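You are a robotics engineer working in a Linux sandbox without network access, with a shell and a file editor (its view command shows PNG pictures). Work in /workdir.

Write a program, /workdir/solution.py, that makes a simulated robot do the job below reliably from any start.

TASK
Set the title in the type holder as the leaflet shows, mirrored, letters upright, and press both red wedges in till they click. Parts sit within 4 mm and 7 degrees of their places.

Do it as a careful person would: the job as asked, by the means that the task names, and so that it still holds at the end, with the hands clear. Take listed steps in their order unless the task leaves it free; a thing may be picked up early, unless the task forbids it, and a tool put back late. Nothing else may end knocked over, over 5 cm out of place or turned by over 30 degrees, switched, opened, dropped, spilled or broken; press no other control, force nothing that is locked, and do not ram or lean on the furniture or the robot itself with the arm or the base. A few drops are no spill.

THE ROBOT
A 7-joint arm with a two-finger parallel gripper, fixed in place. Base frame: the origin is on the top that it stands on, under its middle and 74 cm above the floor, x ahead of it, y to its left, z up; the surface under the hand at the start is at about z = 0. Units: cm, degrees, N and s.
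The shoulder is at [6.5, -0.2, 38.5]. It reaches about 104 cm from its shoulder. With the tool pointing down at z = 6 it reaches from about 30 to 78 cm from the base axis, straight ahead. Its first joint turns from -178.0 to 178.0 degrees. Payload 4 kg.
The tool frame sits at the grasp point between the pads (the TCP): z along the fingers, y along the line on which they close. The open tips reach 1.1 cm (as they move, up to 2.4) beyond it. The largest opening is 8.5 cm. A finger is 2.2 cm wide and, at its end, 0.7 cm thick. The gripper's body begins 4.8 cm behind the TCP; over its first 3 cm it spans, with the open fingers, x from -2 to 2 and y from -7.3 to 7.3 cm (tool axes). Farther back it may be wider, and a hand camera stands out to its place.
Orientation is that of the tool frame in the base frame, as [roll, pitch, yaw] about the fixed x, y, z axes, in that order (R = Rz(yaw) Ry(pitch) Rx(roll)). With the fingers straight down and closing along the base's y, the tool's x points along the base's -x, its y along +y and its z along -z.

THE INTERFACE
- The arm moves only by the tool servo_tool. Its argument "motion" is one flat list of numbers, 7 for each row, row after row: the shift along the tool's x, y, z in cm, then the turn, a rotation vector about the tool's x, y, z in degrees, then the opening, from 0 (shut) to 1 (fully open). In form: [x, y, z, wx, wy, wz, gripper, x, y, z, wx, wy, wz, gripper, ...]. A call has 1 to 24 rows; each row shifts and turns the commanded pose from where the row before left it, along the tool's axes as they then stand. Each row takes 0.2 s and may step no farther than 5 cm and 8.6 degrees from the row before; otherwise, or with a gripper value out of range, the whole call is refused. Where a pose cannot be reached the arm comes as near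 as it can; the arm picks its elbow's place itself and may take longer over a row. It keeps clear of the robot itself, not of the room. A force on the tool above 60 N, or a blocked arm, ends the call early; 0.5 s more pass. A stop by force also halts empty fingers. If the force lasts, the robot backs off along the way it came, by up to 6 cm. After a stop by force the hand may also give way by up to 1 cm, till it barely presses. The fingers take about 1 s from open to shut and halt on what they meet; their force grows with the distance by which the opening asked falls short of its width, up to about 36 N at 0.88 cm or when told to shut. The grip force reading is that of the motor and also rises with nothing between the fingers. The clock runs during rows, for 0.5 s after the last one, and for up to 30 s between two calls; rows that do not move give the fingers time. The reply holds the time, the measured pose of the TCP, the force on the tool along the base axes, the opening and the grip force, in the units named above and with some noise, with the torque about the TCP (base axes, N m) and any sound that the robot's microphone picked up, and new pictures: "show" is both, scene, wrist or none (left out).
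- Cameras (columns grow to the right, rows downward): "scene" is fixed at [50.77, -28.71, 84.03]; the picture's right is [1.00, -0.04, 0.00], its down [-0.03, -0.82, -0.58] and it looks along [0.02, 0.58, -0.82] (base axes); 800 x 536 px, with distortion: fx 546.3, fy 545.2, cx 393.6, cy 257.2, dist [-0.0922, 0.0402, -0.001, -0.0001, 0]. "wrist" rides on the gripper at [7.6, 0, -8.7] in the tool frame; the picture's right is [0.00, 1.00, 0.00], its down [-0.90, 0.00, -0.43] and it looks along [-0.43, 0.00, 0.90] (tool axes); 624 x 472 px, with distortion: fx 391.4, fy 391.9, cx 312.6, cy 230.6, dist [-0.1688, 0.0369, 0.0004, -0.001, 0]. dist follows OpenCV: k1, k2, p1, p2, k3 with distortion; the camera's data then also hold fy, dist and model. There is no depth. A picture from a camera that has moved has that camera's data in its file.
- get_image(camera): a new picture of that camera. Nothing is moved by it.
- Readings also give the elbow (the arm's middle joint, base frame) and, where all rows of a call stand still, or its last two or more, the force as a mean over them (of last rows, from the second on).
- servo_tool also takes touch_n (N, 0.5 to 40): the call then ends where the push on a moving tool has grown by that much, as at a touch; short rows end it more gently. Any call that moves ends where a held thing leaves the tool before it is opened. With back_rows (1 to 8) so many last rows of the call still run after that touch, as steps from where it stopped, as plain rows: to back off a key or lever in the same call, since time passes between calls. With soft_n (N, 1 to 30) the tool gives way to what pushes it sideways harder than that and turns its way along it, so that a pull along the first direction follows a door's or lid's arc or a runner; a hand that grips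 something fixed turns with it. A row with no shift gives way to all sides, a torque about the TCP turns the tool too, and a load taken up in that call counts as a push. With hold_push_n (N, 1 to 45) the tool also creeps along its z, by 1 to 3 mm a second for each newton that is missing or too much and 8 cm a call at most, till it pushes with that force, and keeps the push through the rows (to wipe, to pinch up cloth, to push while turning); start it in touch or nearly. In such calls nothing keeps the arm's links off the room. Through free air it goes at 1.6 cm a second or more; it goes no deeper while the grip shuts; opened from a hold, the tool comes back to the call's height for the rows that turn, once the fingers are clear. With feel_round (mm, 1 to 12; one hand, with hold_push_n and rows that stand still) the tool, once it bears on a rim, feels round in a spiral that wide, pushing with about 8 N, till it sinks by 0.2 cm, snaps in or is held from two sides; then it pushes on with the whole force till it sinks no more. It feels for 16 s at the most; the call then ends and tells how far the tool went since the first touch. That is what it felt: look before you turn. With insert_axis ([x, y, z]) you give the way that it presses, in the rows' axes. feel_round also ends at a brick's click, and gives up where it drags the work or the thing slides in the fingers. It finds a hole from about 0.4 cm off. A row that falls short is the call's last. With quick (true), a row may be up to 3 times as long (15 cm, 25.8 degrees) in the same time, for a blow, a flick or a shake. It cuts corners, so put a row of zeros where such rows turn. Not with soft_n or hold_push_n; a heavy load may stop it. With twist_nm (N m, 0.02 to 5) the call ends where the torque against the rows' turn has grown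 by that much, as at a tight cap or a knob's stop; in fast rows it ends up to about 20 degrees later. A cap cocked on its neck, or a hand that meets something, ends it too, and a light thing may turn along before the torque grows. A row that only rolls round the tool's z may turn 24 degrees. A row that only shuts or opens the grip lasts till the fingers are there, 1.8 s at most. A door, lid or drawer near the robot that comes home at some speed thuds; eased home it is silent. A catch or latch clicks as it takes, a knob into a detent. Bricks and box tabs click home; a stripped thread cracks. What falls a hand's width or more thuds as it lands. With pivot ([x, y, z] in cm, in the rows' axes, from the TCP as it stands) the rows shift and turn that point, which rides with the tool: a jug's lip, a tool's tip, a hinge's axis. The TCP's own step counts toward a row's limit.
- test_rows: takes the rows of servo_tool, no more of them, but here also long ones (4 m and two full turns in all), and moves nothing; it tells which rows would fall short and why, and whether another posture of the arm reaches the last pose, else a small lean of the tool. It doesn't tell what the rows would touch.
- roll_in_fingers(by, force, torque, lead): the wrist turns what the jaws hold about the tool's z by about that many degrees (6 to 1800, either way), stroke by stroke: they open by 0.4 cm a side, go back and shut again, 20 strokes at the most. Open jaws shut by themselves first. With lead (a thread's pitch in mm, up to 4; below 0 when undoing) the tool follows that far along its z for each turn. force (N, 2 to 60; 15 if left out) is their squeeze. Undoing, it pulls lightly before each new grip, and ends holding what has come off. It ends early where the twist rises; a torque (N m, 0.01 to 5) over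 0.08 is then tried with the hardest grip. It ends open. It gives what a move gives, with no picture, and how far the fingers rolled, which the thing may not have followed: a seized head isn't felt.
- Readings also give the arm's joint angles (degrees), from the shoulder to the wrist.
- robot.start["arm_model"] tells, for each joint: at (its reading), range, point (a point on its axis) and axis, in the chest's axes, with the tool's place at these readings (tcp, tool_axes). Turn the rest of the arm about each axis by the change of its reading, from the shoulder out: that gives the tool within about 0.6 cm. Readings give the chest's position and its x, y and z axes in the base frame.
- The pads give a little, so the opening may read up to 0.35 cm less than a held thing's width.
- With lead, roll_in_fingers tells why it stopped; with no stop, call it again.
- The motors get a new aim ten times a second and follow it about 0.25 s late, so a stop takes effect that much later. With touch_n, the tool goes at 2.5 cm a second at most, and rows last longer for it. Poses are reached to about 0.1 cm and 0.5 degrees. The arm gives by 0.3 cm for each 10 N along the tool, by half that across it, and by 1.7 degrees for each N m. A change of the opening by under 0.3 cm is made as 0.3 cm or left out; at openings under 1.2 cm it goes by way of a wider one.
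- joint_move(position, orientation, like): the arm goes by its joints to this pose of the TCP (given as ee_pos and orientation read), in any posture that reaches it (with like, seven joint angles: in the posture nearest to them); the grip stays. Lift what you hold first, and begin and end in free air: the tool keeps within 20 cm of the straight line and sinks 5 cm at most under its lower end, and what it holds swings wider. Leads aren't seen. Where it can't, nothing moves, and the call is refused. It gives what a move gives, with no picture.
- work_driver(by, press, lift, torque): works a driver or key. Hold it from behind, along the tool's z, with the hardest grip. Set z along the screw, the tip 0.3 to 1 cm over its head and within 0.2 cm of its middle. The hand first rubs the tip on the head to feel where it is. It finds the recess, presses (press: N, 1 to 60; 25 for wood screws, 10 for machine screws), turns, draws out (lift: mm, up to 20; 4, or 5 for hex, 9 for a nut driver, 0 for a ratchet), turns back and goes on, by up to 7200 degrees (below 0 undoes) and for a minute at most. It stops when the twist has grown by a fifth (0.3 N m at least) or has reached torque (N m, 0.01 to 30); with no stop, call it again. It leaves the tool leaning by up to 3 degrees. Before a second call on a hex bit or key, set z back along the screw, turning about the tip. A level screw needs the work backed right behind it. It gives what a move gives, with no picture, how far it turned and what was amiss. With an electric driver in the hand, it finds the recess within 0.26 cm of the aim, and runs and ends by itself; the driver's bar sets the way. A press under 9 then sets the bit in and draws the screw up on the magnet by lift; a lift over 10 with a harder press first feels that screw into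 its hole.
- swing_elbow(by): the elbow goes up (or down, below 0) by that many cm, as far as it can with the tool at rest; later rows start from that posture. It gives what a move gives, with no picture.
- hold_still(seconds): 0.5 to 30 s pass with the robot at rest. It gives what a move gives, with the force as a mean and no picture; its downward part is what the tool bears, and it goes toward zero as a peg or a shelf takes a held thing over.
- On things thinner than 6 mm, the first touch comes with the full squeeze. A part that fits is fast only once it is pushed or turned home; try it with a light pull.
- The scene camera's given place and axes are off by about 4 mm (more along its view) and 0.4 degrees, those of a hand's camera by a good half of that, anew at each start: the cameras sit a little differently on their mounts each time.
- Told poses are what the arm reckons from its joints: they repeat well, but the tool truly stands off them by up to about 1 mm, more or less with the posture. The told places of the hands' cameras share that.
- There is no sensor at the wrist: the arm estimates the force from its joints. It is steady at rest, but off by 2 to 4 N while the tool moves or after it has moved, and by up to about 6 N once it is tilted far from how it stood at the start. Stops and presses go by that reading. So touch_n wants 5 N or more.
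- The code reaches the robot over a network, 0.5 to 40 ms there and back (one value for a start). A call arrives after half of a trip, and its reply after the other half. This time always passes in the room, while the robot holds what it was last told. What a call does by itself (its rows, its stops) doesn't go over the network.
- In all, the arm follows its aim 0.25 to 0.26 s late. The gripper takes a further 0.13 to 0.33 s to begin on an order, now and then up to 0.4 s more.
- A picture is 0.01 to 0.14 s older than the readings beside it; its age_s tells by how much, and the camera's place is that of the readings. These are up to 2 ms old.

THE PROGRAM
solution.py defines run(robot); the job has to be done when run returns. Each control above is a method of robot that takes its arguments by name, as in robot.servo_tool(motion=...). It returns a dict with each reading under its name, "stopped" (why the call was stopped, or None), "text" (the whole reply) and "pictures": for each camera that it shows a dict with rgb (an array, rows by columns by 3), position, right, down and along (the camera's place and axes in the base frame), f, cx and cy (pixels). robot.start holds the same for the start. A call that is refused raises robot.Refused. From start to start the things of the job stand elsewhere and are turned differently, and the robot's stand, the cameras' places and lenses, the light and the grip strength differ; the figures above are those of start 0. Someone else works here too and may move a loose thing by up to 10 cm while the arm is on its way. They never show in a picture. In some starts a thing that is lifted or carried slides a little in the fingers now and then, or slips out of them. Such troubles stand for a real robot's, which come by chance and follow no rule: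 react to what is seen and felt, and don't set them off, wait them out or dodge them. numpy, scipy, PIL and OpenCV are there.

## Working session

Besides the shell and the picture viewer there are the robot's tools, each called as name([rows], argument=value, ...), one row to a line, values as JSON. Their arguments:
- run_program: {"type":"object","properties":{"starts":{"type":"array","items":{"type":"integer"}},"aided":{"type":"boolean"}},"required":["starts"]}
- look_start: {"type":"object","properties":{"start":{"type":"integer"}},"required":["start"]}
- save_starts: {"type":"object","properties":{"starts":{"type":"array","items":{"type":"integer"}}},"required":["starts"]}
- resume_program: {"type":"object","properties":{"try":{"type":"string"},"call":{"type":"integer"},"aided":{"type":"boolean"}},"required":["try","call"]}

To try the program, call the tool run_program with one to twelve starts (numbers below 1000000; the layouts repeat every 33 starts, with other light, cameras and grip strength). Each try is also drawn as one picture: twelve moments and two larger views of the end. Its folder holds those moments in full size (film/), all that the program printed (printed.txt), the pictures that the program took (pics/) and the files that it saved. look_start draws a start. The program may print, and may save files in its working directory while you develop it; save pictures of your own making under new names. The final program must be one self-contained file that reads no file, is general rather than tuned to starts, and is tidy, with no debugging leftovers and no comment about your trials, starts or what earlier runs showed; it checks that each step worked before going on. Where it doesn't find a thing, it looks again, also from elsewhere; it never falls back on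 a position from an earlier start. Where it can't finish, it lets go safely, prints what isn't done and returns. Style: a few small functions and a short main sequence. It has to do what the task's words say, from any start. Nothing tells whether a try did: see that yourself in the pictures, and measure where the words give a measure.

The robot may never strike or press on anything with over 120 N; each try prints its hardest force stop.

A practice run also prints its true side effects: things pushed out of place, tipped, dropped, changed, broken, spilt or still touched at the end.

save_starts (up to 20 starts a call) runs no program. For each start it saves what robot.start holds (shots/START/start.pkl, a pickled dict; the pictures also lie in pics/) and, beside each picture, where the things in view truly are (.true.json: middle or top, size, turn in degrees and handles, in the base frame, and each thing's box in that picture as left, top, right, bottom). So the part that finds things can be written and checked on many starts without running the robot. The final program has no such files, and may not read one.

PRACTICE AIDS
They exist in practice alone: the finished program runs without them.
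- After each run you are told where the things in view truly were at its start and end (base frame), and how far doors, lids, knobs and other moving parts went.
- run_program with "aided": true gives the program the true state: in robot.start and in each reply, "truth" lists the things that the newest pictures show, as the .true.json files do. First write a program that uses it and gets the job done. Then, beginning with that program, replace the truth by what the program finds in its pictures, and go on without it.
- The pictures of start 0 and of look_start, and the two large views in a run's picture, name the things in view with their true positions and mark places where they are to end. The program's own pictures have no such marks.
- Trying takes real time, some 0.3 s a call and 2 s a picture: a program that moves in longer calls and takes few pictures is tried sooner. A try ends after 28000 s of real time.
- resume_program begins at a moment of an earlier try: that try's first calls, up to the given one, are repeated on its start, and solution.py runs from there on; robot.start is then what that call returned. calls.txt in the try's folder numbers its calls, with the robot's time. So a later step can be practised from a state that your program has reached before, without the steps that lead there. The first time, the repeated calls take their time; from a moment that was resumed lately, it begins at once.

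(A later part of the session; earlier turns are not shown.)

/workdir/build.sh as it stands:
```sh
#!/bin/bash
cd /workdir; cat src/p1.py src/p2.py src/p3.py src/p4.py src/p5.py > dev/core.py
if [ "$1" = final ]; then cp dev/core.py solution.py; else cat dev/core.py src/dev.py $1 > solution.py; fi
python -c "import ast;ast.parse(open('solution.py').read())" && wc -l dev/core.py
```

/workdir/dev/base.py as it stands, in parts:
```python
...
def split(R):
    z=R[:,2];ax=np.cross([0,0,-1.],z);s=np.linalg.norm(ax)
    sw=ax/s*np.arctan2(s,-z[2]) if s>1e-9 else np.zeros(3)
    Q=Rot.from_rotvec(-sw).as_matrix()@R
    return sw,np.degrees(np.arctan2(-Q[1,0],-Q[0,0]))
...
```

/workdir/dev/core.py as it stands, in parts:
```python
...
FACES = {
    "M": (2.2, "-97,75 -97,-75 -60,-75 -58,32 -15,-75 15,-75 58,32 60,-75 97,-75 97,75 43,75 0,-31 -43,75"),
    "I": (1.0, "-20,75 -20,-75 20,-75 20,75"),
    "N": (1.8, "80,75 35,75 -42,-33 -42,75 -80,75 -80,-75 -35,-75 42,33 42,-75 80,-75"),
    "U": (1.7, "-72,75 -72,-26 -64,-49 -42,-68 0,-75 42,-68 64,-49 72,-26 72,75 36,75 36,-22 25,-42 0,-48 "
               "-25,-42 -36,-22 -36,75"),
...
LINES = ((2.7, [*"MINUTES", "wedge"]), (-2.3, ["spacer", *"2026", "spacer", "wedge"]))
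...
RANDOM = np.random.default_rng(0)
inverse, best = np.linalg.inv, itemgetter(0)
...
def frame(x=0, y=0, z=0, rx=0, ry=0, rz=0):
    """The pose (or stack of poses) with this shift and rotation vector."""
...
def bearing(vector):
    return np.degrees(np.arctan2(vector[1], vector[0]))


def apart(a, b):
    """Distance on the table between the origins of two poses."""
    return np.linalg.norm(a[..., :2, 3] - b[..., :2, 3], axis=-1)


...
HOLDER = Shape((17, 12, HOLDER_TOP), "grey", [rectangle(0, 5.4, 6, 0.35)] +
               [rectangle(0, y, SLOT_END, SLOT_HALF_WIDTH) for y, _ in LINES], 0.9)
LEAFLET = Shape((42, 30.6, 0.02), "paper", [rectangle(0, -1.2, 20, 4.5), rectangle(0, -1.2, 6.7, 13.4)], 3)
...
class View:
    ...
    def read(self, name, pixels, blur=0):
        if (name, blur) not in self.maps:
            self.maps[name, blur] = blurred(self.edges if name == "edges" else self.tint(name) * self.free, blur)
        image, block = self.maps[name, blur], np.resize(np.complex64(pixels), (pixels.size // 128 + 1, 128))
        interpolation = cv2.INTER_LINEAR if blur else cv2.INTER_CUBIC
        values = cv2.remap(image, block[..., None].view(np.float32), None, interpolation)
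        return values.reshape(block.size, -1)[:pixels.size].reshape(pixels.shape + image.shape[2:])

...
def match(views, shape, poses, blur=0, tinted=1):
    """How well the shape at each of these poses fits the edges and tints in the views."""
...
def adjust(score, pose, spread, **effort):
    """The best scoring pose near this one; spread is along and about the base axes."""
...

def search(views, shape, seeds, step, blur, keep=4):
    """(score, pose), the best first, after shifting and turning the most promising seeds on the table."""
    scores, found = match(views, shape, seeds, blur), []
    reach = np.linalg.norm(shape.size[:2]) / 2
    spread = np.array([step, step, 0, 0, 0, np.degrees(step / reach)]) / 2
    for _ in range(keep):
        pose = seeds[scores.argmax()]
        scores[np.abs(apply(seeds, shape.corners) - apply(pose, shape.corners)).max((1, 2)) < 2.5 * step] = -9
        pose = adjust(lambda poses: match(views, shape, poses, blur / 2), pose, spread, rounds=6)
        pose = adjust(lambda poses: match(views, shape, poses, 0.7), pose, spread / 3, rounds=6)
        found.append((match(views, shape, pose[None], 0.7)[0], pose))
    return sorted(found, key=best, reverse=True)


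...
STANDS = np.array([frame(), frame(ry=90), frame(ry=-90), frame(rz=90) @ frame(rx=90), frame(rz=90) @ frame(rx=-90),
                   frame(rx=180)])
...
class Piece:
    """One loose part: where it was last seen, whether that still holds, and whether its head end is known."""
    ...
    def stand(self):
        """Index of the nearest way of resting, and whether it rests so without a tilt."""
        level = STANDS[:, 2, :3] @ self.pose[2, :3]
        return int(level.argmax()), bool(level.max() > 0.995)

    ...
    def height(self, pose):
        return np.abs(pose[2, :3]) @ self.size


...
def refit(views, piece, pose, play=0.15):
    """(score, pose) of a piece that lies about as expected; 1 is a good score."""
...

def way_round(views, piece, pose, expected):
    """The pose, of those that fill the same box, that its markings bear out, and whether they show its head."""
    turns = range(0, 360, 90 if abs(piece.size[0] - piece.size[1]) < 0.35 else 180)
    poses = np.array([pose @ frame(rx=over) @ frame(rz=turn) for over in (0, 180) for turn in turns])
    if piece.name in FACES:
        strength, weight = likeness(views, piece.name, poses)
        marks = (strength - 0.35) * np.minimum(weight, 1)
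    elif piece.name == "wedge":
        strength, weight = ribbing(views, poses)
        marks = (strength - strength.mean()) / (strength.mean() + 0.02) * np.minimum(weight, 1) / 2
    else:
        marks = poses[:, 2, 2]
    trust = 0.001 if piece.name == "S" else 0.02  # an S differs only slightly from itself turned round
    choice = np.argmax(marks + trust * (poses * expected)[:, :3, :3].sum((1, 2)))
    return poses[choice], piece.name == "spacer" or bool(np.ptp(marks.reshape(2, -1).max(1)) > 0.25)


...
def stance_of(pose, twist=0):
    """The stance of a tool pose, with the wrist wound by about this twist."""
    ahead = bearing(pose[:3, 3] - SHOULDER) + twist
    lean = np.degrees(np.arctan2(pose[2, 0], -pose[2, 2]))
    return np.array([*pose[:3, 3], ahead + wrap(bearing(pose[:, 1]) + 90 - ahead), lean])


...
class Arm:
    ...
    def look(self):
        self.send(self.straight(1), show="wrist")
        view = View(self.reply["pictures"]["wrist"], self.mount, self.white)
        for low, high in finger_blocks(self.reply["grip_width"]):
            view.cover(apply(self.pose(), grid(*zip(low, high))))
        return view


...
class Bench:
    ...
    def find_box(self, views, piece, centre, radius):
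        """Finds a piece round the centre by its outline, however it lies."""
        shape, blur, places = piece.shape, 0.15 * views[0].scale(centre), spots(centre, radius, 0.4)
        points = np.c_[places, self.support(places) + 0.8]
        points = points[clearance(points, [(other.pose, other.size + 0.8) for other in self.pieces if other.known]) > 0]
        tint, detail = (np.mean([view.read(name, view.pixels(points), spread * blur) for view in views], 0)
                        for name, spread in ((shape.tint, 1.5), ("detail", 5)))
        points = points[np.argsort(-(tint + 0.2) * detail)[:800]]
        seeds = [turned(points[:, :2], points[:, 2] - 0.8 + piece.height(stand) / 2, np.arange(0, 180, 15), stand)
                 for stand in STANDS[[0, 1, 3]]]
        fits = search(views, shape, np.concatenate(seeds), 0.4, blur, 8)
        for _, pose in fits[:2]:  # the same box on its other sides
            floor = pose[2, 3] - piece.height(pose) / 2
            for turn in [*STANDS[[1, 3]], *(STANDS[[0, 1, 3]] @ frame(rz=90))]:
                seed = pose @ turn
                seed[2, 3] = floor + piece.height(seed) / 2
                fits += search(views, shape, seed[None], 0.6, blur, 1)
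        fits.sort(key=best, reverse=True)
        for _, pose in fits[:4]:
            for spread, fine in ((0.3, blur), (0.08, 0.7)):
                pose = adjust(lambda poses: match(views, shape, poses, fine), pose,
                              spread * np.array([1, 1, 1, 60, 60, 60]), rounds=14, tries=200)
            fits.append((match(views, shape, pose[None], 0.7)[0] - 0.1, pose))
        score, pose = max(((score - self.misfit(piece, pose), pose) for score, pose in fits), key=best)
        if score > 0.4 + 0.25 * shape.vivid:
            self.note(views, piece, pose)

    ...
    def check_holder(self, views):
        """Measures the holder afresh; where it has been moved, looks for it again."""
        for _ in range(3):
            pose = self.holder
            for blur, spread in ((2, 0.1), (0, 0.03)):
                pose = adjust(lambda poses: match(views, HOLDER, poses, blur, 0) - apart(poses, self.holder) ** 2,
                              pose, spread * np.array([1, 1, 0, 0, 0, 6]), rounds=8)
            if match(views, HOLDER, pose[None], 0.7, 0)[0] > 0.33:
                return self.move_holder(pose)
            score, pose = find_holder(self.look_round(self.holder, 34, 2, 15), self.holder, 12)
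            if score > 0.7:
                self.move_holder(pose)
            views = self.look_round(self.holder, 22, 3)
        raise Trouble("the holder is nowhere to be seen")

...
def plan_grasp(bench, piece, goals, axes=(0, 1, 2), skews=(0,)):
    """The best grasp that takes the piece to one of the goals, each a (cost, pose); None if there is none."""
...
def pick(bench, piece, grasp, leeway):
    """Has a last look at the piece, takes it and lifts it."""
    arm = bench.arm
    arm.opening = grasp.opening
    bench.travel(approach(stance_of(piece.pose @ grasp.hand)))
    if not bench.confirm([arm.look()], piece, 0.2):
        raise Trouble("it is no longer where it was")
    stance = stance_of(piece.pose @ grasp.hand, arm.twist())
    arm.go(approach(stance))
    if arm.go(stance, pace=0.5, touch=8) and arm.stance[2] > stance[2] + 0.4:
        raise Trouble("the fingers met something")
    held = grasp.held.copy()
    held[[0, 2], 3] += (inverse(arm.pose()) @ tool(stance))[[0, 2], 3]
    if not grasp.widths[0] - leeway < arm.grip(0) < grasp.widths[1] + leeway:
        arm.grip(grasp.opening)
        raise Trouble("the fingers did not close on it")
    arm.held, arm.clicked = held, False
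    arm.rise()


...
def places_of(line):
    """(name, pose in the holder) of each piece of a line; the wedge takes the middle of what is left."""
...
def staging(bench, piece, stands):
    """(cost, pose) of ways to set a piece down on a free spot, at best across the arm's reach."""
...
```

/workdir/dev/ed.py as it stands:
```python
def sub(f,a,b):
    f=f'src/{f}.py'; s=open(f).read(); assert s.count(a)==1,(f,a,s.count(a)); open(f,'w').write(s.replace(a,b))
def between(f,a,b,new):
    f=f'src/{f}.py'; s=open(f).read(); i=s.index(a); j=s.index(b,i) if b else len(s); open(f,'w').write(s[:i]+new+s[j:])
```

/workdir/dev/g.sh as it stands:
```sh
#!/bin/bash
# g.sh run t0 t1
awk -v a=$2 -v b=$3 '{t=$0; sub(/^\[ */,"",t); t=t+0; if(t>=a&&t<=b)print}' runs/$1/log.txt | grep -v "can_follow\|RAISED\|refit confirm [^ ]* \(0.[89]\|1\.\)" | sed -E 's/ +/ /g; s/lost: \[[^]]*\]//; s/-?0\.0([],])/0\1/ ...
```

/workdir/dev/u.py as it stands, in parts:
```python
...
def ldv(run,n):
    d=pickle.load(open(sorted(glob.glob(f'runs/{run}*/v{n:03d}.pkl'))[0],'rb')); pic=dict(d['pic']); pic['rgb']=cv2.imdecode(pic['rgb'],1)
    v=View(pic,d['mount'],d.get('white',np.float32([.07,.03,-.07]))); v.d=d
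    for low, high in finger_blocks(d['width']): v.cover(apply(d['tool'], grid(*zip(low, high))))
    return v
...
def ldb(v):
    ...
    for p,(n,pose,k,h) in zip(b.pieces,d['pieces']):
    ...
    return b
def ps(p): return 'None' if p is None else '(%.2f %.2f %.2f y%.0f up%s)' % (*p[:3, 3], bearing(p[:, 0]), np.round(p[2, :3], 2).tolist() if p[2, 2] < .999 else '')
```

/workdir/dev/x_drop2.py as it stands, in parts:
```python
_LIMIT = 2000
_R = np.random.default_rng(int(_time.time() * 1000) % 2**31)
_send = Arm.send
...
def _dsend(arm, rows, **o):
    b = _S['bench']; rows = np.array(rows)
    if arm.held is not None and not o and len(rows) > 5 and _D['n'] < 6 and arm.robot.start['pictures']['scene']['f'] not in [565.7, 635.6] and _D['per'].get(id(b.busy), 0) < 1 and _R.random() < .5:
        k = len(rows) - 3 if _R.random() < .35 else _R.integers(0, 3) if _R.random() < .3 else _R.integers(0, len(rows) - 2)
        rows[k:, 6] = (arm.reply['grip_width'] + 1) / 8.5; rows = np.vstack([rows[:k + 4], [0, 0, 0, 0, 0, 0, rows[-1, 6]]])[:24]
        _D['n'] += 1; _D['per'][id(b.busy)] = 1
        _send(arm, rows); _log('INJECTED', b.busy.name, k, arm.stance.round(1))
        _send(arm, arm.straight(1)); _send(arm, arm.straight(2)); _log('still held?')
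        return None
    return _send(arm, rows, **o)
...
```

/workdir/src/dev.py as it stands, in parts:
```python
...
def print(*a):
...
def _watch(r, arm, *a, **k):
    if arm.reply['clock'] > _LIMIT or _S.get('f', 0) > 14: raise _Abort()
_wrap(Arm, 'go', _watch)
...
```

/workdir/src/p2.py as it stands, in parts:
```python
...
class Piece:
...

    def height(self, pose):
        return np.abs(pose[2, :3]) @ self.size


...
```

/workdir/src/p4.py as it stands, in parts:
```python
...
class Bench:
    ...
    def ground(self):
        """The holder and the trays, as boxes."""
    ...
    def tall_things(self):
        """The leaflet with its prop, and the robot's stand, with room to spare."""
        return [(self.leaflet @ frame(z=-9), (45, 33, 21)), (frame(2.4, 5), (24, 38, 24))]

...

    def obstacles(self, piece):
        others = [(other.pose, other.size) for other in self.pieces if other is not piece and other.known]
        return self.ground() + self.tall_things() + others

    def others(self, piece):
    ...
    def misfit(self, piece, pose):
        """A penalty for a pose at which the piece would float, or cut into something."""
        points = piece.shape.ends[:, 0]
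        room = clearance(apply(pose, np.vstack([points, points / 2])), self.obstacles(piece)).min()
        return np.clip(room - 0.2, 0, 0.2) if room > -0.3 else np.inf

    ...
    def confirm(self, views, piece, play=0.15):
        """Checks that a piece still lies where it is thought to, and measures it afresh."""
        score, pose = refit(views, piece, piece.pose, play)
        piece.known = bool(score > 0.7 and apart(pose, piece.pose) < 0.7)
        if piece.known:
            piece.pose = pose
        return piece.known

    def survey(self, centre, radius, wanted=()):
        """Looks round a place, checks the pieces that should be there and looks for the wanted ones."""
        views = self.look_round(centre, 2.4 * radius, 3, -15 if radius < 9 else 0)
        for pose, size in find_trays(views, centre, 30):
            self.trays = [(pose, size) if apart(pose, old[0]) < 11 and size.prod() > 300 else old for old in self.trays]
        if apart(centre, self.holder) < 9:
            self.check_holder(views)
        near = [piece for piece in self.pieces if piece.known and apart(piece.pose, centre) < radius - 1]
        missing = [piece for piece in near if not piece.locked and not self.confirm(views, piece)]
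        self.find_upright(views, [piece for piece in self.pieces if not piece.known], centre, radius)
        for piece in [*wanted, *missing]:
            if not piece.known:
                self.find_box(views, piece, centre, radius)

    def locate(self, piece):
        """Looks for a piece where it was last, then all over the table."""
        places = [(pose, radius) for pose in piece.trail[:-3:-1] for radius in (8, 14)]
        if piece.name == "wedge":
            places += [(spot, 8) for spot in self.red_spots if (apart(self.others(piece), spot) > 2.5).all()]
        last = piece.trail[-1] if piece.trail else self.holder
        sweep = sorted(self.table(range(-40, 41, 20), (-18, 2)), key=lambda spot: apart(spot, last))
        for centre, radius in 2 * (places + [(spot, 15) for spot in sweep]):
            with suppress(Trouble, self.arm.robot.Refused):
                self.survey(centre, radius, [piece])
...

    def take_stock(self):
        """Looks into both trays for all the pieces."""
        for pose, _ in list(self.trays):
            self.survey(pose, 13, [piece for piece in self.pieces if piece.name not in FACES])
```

View /workdir/dev/m.png

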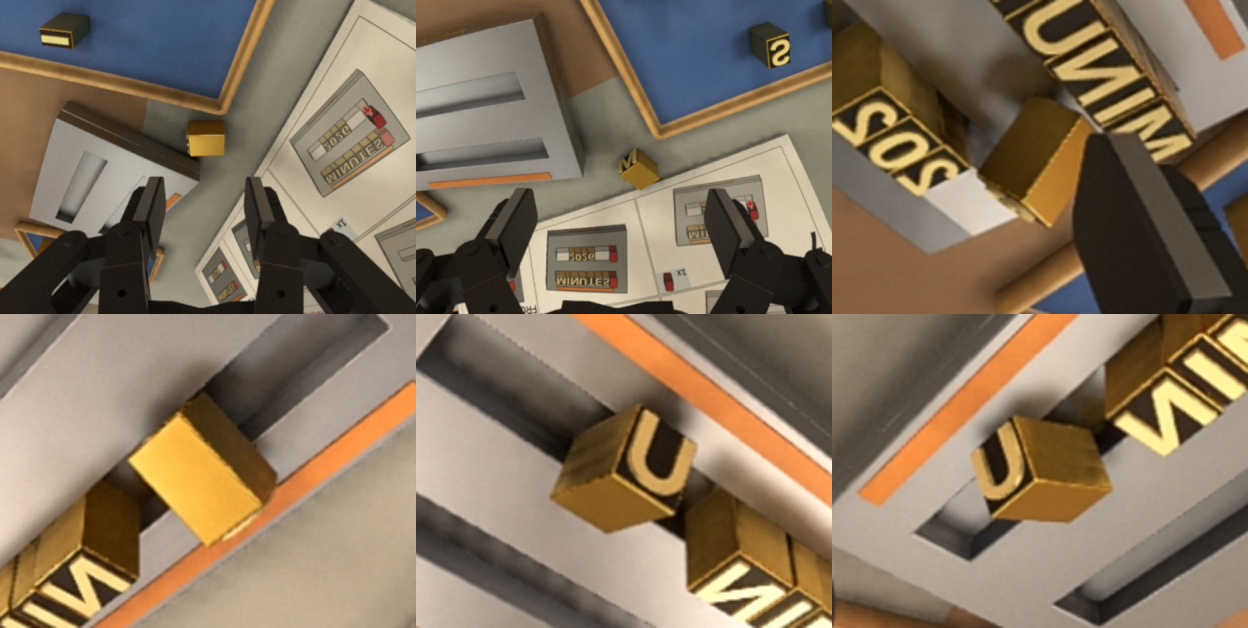

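```bash
cd /workdir && cat > /tmp/e.py <<'E'
exec(open('dev/ed.py').read())
sub('p2','''def way_round(''','''def other_sides(pose):
    """The poses of a box that lies in line with this one, but with its edges swapped."""
    return pose @ np.array([*STANDS[[1, 3]], *(STANDS[[0, 1, 3]] @ frame(rz=90))])


def tilted_fits(views, shape, poses, blur):
    """(score, pose) of fits at any tilt, near these poses or tumbled about the first of them."""
    def settle(pose):
        for spread, fine in ((0.3, blur), (0.08, 0.7)):
            pose = adjust(lambda poses: match(views, shape, poses, fine), pose,
                          spread * np.array([1, 1, 1, 50, 50, 50]), rounds=12, tries=160)
        return match(views, shape, pose[None], 0.7)[0], pose

    tumbled = frame(*RANDOM.normal(poses[0][:3, 3], 0.3, (6000, 3)).T)
    tumbled[:, :3, :3] = Rotation.from_quat(RANDOM.normal(size=(len(tumbled), 4))).as_matrix()
    fits = [settle(pose) for pose in [*poses, *tumbled[np.argsort(-match(views, shape, tumbled, blur))[:5]]]]
    return fits + [settle(pose) for pose in other_sides(max(fits, key=best)[1])]


def way_round(''')
between('p4','''        for _, pose in fits[:2]:  # the same''','''        score, pose = max(((score - self.misfit''','''        for _, pose in fits[:2]:
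            for seed in other_sides(pose):
                seed[2, 3] += (piece.height(seed) - piece.height(pose)) / 2
                fits += search(views, shape, seed[None], 0.6, blur, 1)
        level = [pose for _, pose in sorted(fits, key=best, reverse=True)[:3]]
        fits += [(score - 0.1, pose) for score, pose in tilted_fits(views, shape, level, blur)]
''')
E
cp dev/core.py dev/core_old.py; python /tmp/e.py; ./build.sh; cat > dev/tilt.py <<'E'
import sys
exec(open(sys.argv[1]).read());exec(open('dev/u.py').read())
import re
from multiprocessing import Pool
C=[];seen=set()
for f in sorted(glob.glob('runs/0[12]*/log.txt')):
    L=open(f).read().split('\n')
    for i,l in enumerate(L):
        m=re.match(r'\[ *\d+ v(\d+)\] (note|nobox) (\S+) .*?\((\S+) (\S+) (\S+) y.*TRUE d\[([^\]]*)\] y\S+ t(\d+)',l)
        if not m or min(abs(int(m[8])-a) for a in (0,90,180))<4: continue
        d=np.array(m[7].split(),float); c=np.array(m.groups()[3:6],float)+d
        s=next((re.search(r'survey \[([^\]]*)\] r(\d+)',x) for x in L[i:] if ' survey [' in x),None)
        key=(f,m[3],tuple(c.round()))
        if np.abs(d).max()<2.5 and s and c[2]<6 and sum(k==key for k,*_ in C)<2: C.append((key,f.split('/')[1],int(m[1]),m[3],c,int(m[8]),np.array(s[1].split(),float),int(s[2])))
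def one(a):
    cv2.setNumThreads(1)
    _,run,n,name,c,t,cen,r=a
    try: V=[ldv(run,n-i) for i in range(3)]; b=ldb(V[0])
    except Exception as e: return ''
    if b.leaflet is None: return ''
    p=min([p for p in b.pieces if p.name==name],key=lambda p:p.known); p.known=False; t0=time.time()
    b.find_box(V,p,frame(*cen),r)
    return '%s v%d %s t%d: '%(run[1:3]+run[9:],n,name,t)+('%.2f e%.2f t%.0f'%(match(V,p.shape,p.pose[None],.7)[0],np.linalg.norm(p.pose[:3,3]-c),np.degrees(np.arccos(p.pose[2,2].clip(-1,1)))) if p.known else 'none')+' %.0fs'%(time.time()-t0)
print(' | '.join(Pool(2).map(one,C)))
E
export OMP_NUM_THREADS=1; python dev/tilt.py dev/core_old.py; echo; python dev/tilt.py dev/core.py
```

```text
1283 dev/core.py
 |  |  | 18106 v61 0 t52: 1.39 e0.18 t53 1s | 2259 v17 M t48: 1.18 e0.14 t44 1s | 2259 v56 E t65: 1.28 e0.04 t63 1s | 2259 v76 wedge t59: 1.24 e0.14 t59 1s | 28224 v33 T t69: 1.33 e0.08 t69 1s | 29127 v23 N t51: 1.16 e0.03 t48 1s | 29127 v27 N t50: 1.23 e0.05 t47 1s | 29130 v112 6 t52: 1.26 e0.16 t53 1s | 29160 v98 2 t62: 1.20 e0.08 t62 1s | 29163 v50 U t63: 0.76 e0.31 t180 1s | 29163 v54 U t63: 0.80 e0.36 t180 1s | 29295 v23 N t51: 1.25 e0.04 t51 1s

 |  |  | 18106 v61 0 t52: 1.39 e0.18 t53 2s | 2259 v17 M t48: 1.18 e0.14 t44 2s | 2259 v56 E t65: 1.28 e0.04 t63 2s | 2259 v76 wedge t59: 1.24 e0.14 t59 2s | 28224 v33 T t69: 1.33 e0.08 t69 2s | 29127 v23 N t51: 1.16 e0.03 t48 2s | 29127 v27 N t50: 1.23 e0.05 t47 2s | 29130 v112 6 t52: 1.26 e0.15 t53 2s | 29160 v98 2 t62: 1.20 e0.08 t61 2s | 29163 v50 U t63: 1.36 e0.09 t63 2s | 29163 v54 U t63: 1.31 e0.06 t62 2s | 29295 v23 N t51: 1.25 e0.04 t51 2s
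```

```bash
cd /workdir && cat > dev/null.py <<'E'
exec(open('dev/core.py').read());exec(open('dev/u.py').read())
import re,os
from multiprocessing import Pool
def one(run):
    cv2.setNumThreads(1); out=[]
    L=open(f'runs/{run}/log.txt').read()
    P=[int(x) for x in re.findall(r'v(\d+)\] press ok',L)]
    if len(P)<2: return out
    for i,n in enumerate(P):
        V=[ldv(run,n-j) for j in range(3)]; b=ldb(V[0])
        for name,place in places_of(LINES[1]):
            k=name if name not in FACES else 'type'
            for W in [V]+[[v] for v in V[:1]]:
                s,p=refit(W,Piece(name),b.holder@place); out.append((k,i,len(W),s,run))
    return out
R=sum(Pool(2).map(one,[r for r in os.listdir('runs') if r[:3] in('018','022','028','029')]),[])
for k in ('spacer','wedge','type'):
  for w in (3,1):
    a=np.sort([r[3] for r in R if r[:3]==(k,1,w)]); z=np.sort([r[3] for r in R if r[:3]==(k,0,w)])
    print(k,w,len(a),'there',a[:6],'med %.2f'%np.median(a),'empty',z[-5:])
E
OMP_NUM_THREADS=1 python dev/null.py; grep -h "refit confirm" runs/0{18,22,28,29}*/log.txt | awk '{for(i=1;i<=NF;i++) if($i=="confirm"){n=$(i+1);s=$(i+2)}; if(s>0.4&&s<0.76) print s,n,$0}' | sed -E 's/\[ *[0-9]+ v[0-9]+\].*TRUE//; s/ +/ /g' | sort -n | tr '\n' '|'
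```

```text
spacer 3 70 there [0.71 0.74 0.74 0.75 0.75 0.75] med 0.82 empty [0.41 0.41 0.41 0.42 0.43]
spacer 1 70 there [0.62 0.62 0.64 0.67 0.67 0.68] med 0.83 empty [0.77 0.8  0.85 0.93 0.95]
wedge 3 35 there [0.8  0.81 0.83 0.84 0.84 0.86] med 0.97 empty [0.36 0.37 0.39 0.4  0.43]
wedge 1 35 there [0.88 0.91 0.98 0.99 1.   1.01] med 1.10 empty [0.58 0.61 0.61 0.66 0.68]
type 3 140 there [0.73 0.8  0.81 0.81 0.81 0.82] med 0.92 empty [0.21 0.21 0.21 0.21 0.23]
type 1 140 there [0.6  0.61 0.71 0.72 0.75 0.76] med 0.97 empty [0.34 0.34 0.36 0.38 0.42]
0.52 6 d[ 0.08 -0.18 -0.31] y-37 t90 |0.52 U d[ 0.33 -0.13 0.3 ] y-118 t63 |0.54 U d[ 0.28 -0.1 0.3 ] y-118 t63 |0.56 U d[ 0.31 -0.09 0.3 ] y-118 t63 |0.56 U d[ 0.32 -0.08 0.3 ] y-118 t63 |0.57 U d[ 0.3 -0.1 0.3] y-118 t63 |0.57 U d[ 0.34 -0.05 0.3 ] y-118 t63 |0.57 U d[ 0.34 -0.06 0.3 ] y-118 t63 |0.57 U d[ 0.35 -0.13 0.3 ] y-118 t63 |0.58 U d[ 0.31 -0.12 0.3 ] y-118 t63 |0.59 U d[ 0.15 -0.45 0.3 ] y-118 t63 |0.59 U d[ 0.3 -0.17 0.3 ] y-118 t63 |0.61 U d[ 0.34 -0.08 0.3 ] y-118 t63 |0.69 spacer d[ 0.01 -0.03 0.05] y-118 t0 |0.71 0 d[-0.06 0.03 0. ] y-96 t0 |0.71 5 [1129 v118] refit confirm 5 0.71 d[ 0.03 -0.03] 0.4 |0.71 spacer d[-0.03 0.02 0.05] y151 t0 |0.72 6 d[ 0.27 0.12 -0.22] y-37 t90 |0.73 0 d[-0.05 0.03 -0. ] y-96 t0 |0.73 2 d[ 0.07 -0.06 -0. ] y-117 t0 |0.73 2 d[-0.05 -0.01 0. ] y-118 t0 |0.73 5 [1381 v160] refit confirm 5 0.73 d[0.07 0.02] 0.5 |0.73 spacer d[-0.06 0.02 0.05] y-26 t0 |0.74 2 d[ 0.05 -0.07 -0. ] y-117 t0 |0.74 2 d[ 0.07 -0.08 0. ] y-117 t0 |0.74 M d[ 0.02 -0. 0. ] y-105 t0 |0.74 spacer d[0.08 0.04 0.05] y-118 t0 |0.75 5 [1452 v175] refit confirm 5 0.75 d[-0.01 -0.02] -0.2 |0.75 spacer d[-0.01 -0.04 0.05] y-105 t0 |0.75 spacer d[-0.03 0.05 0.05] y62 t0 |0.75 spacer d[-0.07 0.04 0.05] y-44 t0 |0.75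 spacer d[-0.12 0.09 0.05] y-44 t0 |
```

```bash
cd /workdir && cat > dev/lref.py <<'E'
exec(open('dev/core.py').read());exec(open('dev/u.py').read())
import re,os
from multiprocessing import Pool
def one(run):
    cv2.setNumThreads(1)
    V=[ldv(run,n) for n in range(1,14)]; b=ldb(V[-1])
    for v in V: v.pose=v.told@V[-1].d['mount']
    W=V[7:]
    p=b.leaflet
    for blur,spread in ((5,.8),(1.5,.2)): p=adjust(lambda P: match(W,LEAFLET,P,blur,0),p,spread*np.array([1,1,0,0,0,1]))
    return int(run.split('start')[1])%33,run,match(W,LEAFLET,p[None],.7,0)[0],b.leaflet,p
R=sorted(Pool(2).map(one,[r for r in os.listdir('runs') if r[:3] in('018','022','028','029') and r!='022_start64']),key=lambda r:r[:2]); first={}
for k,run,s,l,p in R:
    f=first.setdefault(k,frame(*p[:3,3],rz=bearing(p[:,0])))
    print(k,'%.2f'%s,'%.1f %.1f >'%tuple((inverse(f)@l)[:2,3]),'%.1f %.1f'%tuple((inverse(f)@p)[:2,3]),end=' | ')
E
OMP_NUM_THREADS=1 python dev/lref.py
```

```text
5 0.14 -2.0 -0.1 > 0.0 -0.0 | 7 0.11 -0.1 -0.2 > -0.0 0.0 | 7 0.10 -0.1 -0.4 > 0.0 -0.0 | 9 0.12 0.4 -1.1 > 0.0 0.0 | 10 0.13 0.0 1.1 > 0.0 0.0 | 11 0.12 -0.8 0.2 > 0.0 0.0 | 12 0.09 -1.1 -0.2 > 0.0 0.0 | 12 0.10 -0.4 0.5 > -0.0 0.0 | 14 0.09 -0.6 0.1 > -0.0 -0.0 | 14 0.09 -0.6 0.1 > 0.1 0.1 | 16 0.06 -0.7 -1.6 > 0.0 -0.0 | 16 0.07 -0.4 -0.5 > 0.1 -0.0 | 17 0.11 -3.3 0.8 > -0.0 -0.0 | 18 0.10 0.1 -0.6 > -0.0 -0.0 | 18 0.10 -0.7 0.1 > -0.1 0.0 | 18 0.10 -0.8 0.3 > -0.1 -0.0 | 19 0.07 -0.2 0.3 > 0.0 0.0 | 19 0.08 -0.2 0.3 > 0.0 -0.1 | 20 0.13 -0.0 -0.7 > -0.0 0.0 | 21 0.05 -0.5 -3.0 > 0.0 0.0 | 24 0.12 -0.6 0.7 > 0.0 0.0 | 24 0.08 -0.0 0.9 > -0.2 0.4 | 26 0.04 -0.3 0.1 > 0.0 -0.0 | 26 0.08 -0.8 0.8 > 0.3 0.1 | 28 0.09 -0.6 2.7 > 0.0 -0.0 | 28 0.08 -0.4 0.5 > -1.0 0.9 | 28 0.08 -1.0 -0.8 > -0.2 -0.3 | 28 0.08 0.5 1.8 > -0.1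 -0.0 | 29 0.11 -1.7 0.4 > 0.0 0.0 | 30 0.07 -2.3 -1.0 > 0.0 0.0 | 30 0.07 -0.8 -0.4 > -1.1 0.0 | 31 0.09 -1.1 0.1 > 0.0 0.0 | 31 0.10 -0.2 -0.8 > 0.2 0.1 | 31 0.08 -0.1 -0.0 > -0.1 0.1 | 31 0.10 0.4 0.1 > 0.0 -0.4 | 31 0.11 0.1 -0.4 > 0.0 -0.4 | 31 0.10 -0.6 -1.2 > 0.1 -0.1 | 31 0.10 -0.2 0.3 > 0.1 0.0 | 32 0.09 -0.5 -1.8 > -0.0 0.0 | 
```

```bash
cd /workdir && cat > /tmp/e.py <<'E'
exec(open('dev/ed.py').read())
sub('p4','self.leaflet @ frame(z=-9), (45, 33, 21)','self.leaflet @ frame(z=-9.3, rx=3), (45, 34, 21)')
sub('p4','''    def obstacles(self, piece):
        others = [(other.pose, other.size) for other in self.pieces if other is not piece and other.known]
        return self.ground() + self.tall_things() + others
''','''    def low_things(self, piece):
        """The ground and the other pieces."""
        return self.ground() + [(other.pose, other.size) for other in self.pieces if other is not piece and other.known]

    def obstacles(self, piece):
        return self.low_things(piece) + self.tall_things()
''')
sub('p4','points / 2])), self.obstacles(piece)).min()','points / 2])), self.low_things(piece)).min()')
sub('p4','''        piece.known = bool(score > 0.7 and apart''','''        piece.known = bool(score > (0.7 if len(views) == 1 else 0.58) and apart''')
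sub('p4','''                self.find_box(views, piece, centre, radius)

''','''                self.find_box(views, piece, centre, radius)
        for piece in missing:
            piece.known = piece.known or self.buried(piece)
        return views

    def buried(self, piece):
        """Whether another piece lies over the place of this one, and may hide it."""
        others = self.others(piece)
        return bool(((apart(others, piece.pose) < 2.8) & (others[:, 2, 3] > piece.pose[2, 3] + 0.7)).any())

''')
between('p4','    def take_stock','','''    def take_stock(self):
        """Looks into both trays for all the pieces, and measures the leaflet from nearer by."""
        views = []
        for pose, _ in list(self.trays):
            views += self.survey(pose, 13, [piece for piece in self.pieces if piece.name not in FACES])
        for blur, spread in ((5, 0.8), (1.5, 0.2)):
            self.leaflet = adjust(lambda poses: match(views, LEAFLET, poses, blur, 0) - apart(poses, self.leaflet) / 300,
                                  self.leaflet, spread * np.array([1, 1, 0, 0, 0, 1]))
''')
sub('p5','''    if not bench.confirm([arm.look()], piece, 0.2):
''','''    if not bench.confirm([arm.look()], piece, 0.2) and not piece.stays_put():
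''')
sub('p2','''    def height(self, pose):''','''    def stays_put(self):
        """Whether it has been found at the same place time and again."""
        return len(self.trail) > 2 and apart(np.array(self.trail[-3:]), self.pose).max() < 0.5

    def height(self, pose):''')
E
python /tmp/e.py; ./build.sh dev/x_drop2.py;  awk 'length>120{print FILENAME":"FNR": "$0}' src/p?.py; dev/g.sh 029_start127 1380 1420 | head -8;  grep "can_follow" runs/029_start160/log.txt | tail -3 | cut -c1-130; tail -n +1 runs/029_start160/calls.txt | grep -n -i "joint_move" | cut -c1-200
```

```text
1302 dev/core.py
src/p4.py:284:             self.leaflet = adjust(lambda poses: match(views, LEAFLET, poses, blur, 0) - apart(poses, self.leaflet) / 300,
[1394 v138] pick wedge w1.80 J[ 86 62 21 96 -2 72 -158] 42s
[1400 v139] PRINT wedge: the arm fell short of its aim
[1412 v139] put_down wedge (6.67 45.87 1.71 y-1 up) 20s
[1261 v124] can_follow NO [[15.0, 32.0, 11.0, -93.0, 60.0], [15.0, 32.0, 11.0, 15.0, 60.0], [19.0, 42.0, 11.0, 15.0, 60.0]] from [
[1261 v124] can_follow NO [[14.0, 36.0, 11.0, -93.0, 60.0], [14.0, 36.0, 11.0, 15.0, 60.0], [19.0, 42.0, 11.0, 15.0, 60.0]] from [
[1261 v124] can_follow NO [[12.0, 37.0, 11.0, -93.0, 60.0], [12.0, 37.0, 11.0, 15.0, 60.0], [19.0, 42.0, 11.0, 15.0, 60.0]] from [
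2:2 10.5 s joint_move
3:3 12.6 s joint_move
```

```bash
cd /workdir && cat > /tmp/e.py <<'E'
exec(open('dev/ed.py').read())
sub('p1','''def search(views''','''def remeasure(views, shape, pose, stages, doubt):
    """The pose at which a big thing's edges fit best; doubt is the price of shifting it by a cm."""
    old, reach = pose, np.linalg.norm(shape.size[:2]) / 2
    for blur, spread in stages:
        pose = adjust(lambda poses: match(views, shape, poses, blur, 0) - doubt * apart(poses, old) ** 2,
                      pose, spread * np.array([1, 1, 0, 0, 0, 60 / reach]), rounds=9)
    return pose


def search(views''')
between('p4','        for blur, spread in ((5, 0.8), (1.5, 0.2)):','','''        self.leaflet = remeasure(views, LEAFLET, self.leaflet, ((5, 0.8), (1.5, 0.2)), 0.001)
''')
between('p4','''            pose = self.holder
            for blur''','''            if match(views, HOLDER, pose[None], 0.7, 0)[0] > 0.33''','''            pose = remeasure(views, HOLDER, self.holder, ((2, 0.1), (0, 0.03)), 1)
''')
E
python /tmp/e.py; sed -i "s/^_LIMIT = 2000/_LIMIT = 3000/; s/_D\['n'\] < 6 and arm.robot.start\['pictures'\]\['scene'\]\['f'\] not in \[565.7, 635.6\]/_D['n'] < 12/" dev/x_drop2.py; sed -i "s/_S.get('f', 0) > 14/_S.get('f', 0) > 30/" src/dev.py; ./build.sh dev/x_drop2.py; grep -c "< 12" solution.py
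sed -i 's/^    for blur,spread in ((5,.8).*/    p=remeasure(W,LEAFLET,p,((5, 0.8), (1.5, 0.2)), 0.001)/' dev/lref.py; OMP_NUM_THREADS=1 python dev/lref.py; python - <<'E'
exec(open('dev/core.py').read());exec(open('dev/u.py').read())
for run,n,name,c in (('029_start130',112,'6',(31.89,10.94)),('029_start262',24,'M',(42.78,17.04))):
    V=[ldv(run,n-i) for i in range(3)]; b=ldb(V[0]); b.look_round=lambda *a: V
    b.leaflet=remeasure([ldv(run,i) for i in range(8,14)],LEAFLET,b.leaflet,((5, 0.8), (1.5, 0.2)), 0.001)
    p=[p for p in b.pieces if p.name==name][0]
    b.survey(frame(*c),8,[p]); print([q.name for q in b.pieces if not q.known],ps(p.pose))
    g=plan_grasp(b,p,staging(b,p,[p.stand()[0]])); print(g and (g.widths,stance_of(p.pose@g.hand)))
E
```

```text
1306 dev/core.py
1
5 0.14 -2.0 -0.1 > 0.0 0.0 | 7 0.11 -0.1 -0.2 > 0.0 0.0 | 7 0.10 -0.1 -0.4 > 0.0 -0.0 | 9 0.12 0.4 -1.1 > 0.0 0.0 | 10 0.13 0.0 1.1 > 0.0 0.0 | 11 0.12 -0.8 0.2 > 0.0 0.0 | 12 0.09 -1.1 -0.2 > 0.0 -0.0 | 12 0.10 -0.4 0.5 > -0.0 0.0 | 14 0.09 -0.6 0.1 > -0.0 0.0 | 14 0.09 -0.6 0.1 > 0.1 0.1 | 16 0.06 -0.7 -1.6 > 0.0 -0.0 | 16 0.07 -0.4 -0.5 > 0.1 -0.0 | 17 0.11 -3.3 0.8 > 0.0 0.0 | 18 0.10 0.1 -0.6 > 0.0 0.0 | 18 0.10 -0.7 0.1 > -0.1 0.0 | 18 0.10 -0.8 0.3 > -0.1 -0.0 | 19 0.07 -0.2 0.3 > 0.0 0.0 | 19 0.08 -0.2 0.3 > 0.0 -0.0 | 20 0.13 -0.0 -0.7 > -0.0 0.0 | 21 0.05 -0.5 -3.0 > 0.0 -0.0 | 24 0.10 -0.7 -0.3 > 0.0 0.0 | 24 0.08 -0.1 -0.2 > -0.3 -0.3 | 26 0.04 -0.3 0.1 > 0.0 0.0 | 26 0.08 -0.8 0.8 > 0.3 0.1 | 28 0.09 -0.6 1.9 > 0.0 0.0 | 28 0.08 -0.4 -0.3 > -1.0 0.0 | 28 0.08 -1.0 -1.6 > -0.2 -1.1 | 28 0.08 0.5 1.0 > -0.1 -0.8 | 29 0.11 -1.7 0.4 > 0.0 -0.0 | 30 0.07 -2.3 -1.0 > -0.0 0.0 | 30 0.07 -0.7 -0.4 > -1.0 0.0 | 31 0.09 -1.1 0.1 > 0.0 -0.0 | 31 0.10 -0.2 -0.8 > 0.2 0.1 | 31 0.08 -0.1 -0.0 >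 -0.1 0.1 | 31 0.10 0.4 0.1 > 0.0 -0.4 | 31 0.11 0.1 -0.4 > 0.0 -0.4 | 31 0.10 -0.6 -1.2 > 0.1 -0.1 | 31 0.10 -0.2 0.3 > 0.1 0.0 | 32 0.09 -0.4 -1.7 > 0.0 0.0 | [] (31.24 4.47 3.97 y-114 up[0.07, 0.8, 0.59])
(array([1.5 , 1.72]), array([ 32.04,   4.11,   6.09, -24.4 , -30.  ]))
['wedge'] (45.67 16.70 0.90 y99 up[0.0, -1.0, -0.0])
(array([2.2, 2.2]), array([ 45.38,  16.65,   3.18, 189.08,   0.  ]))
```

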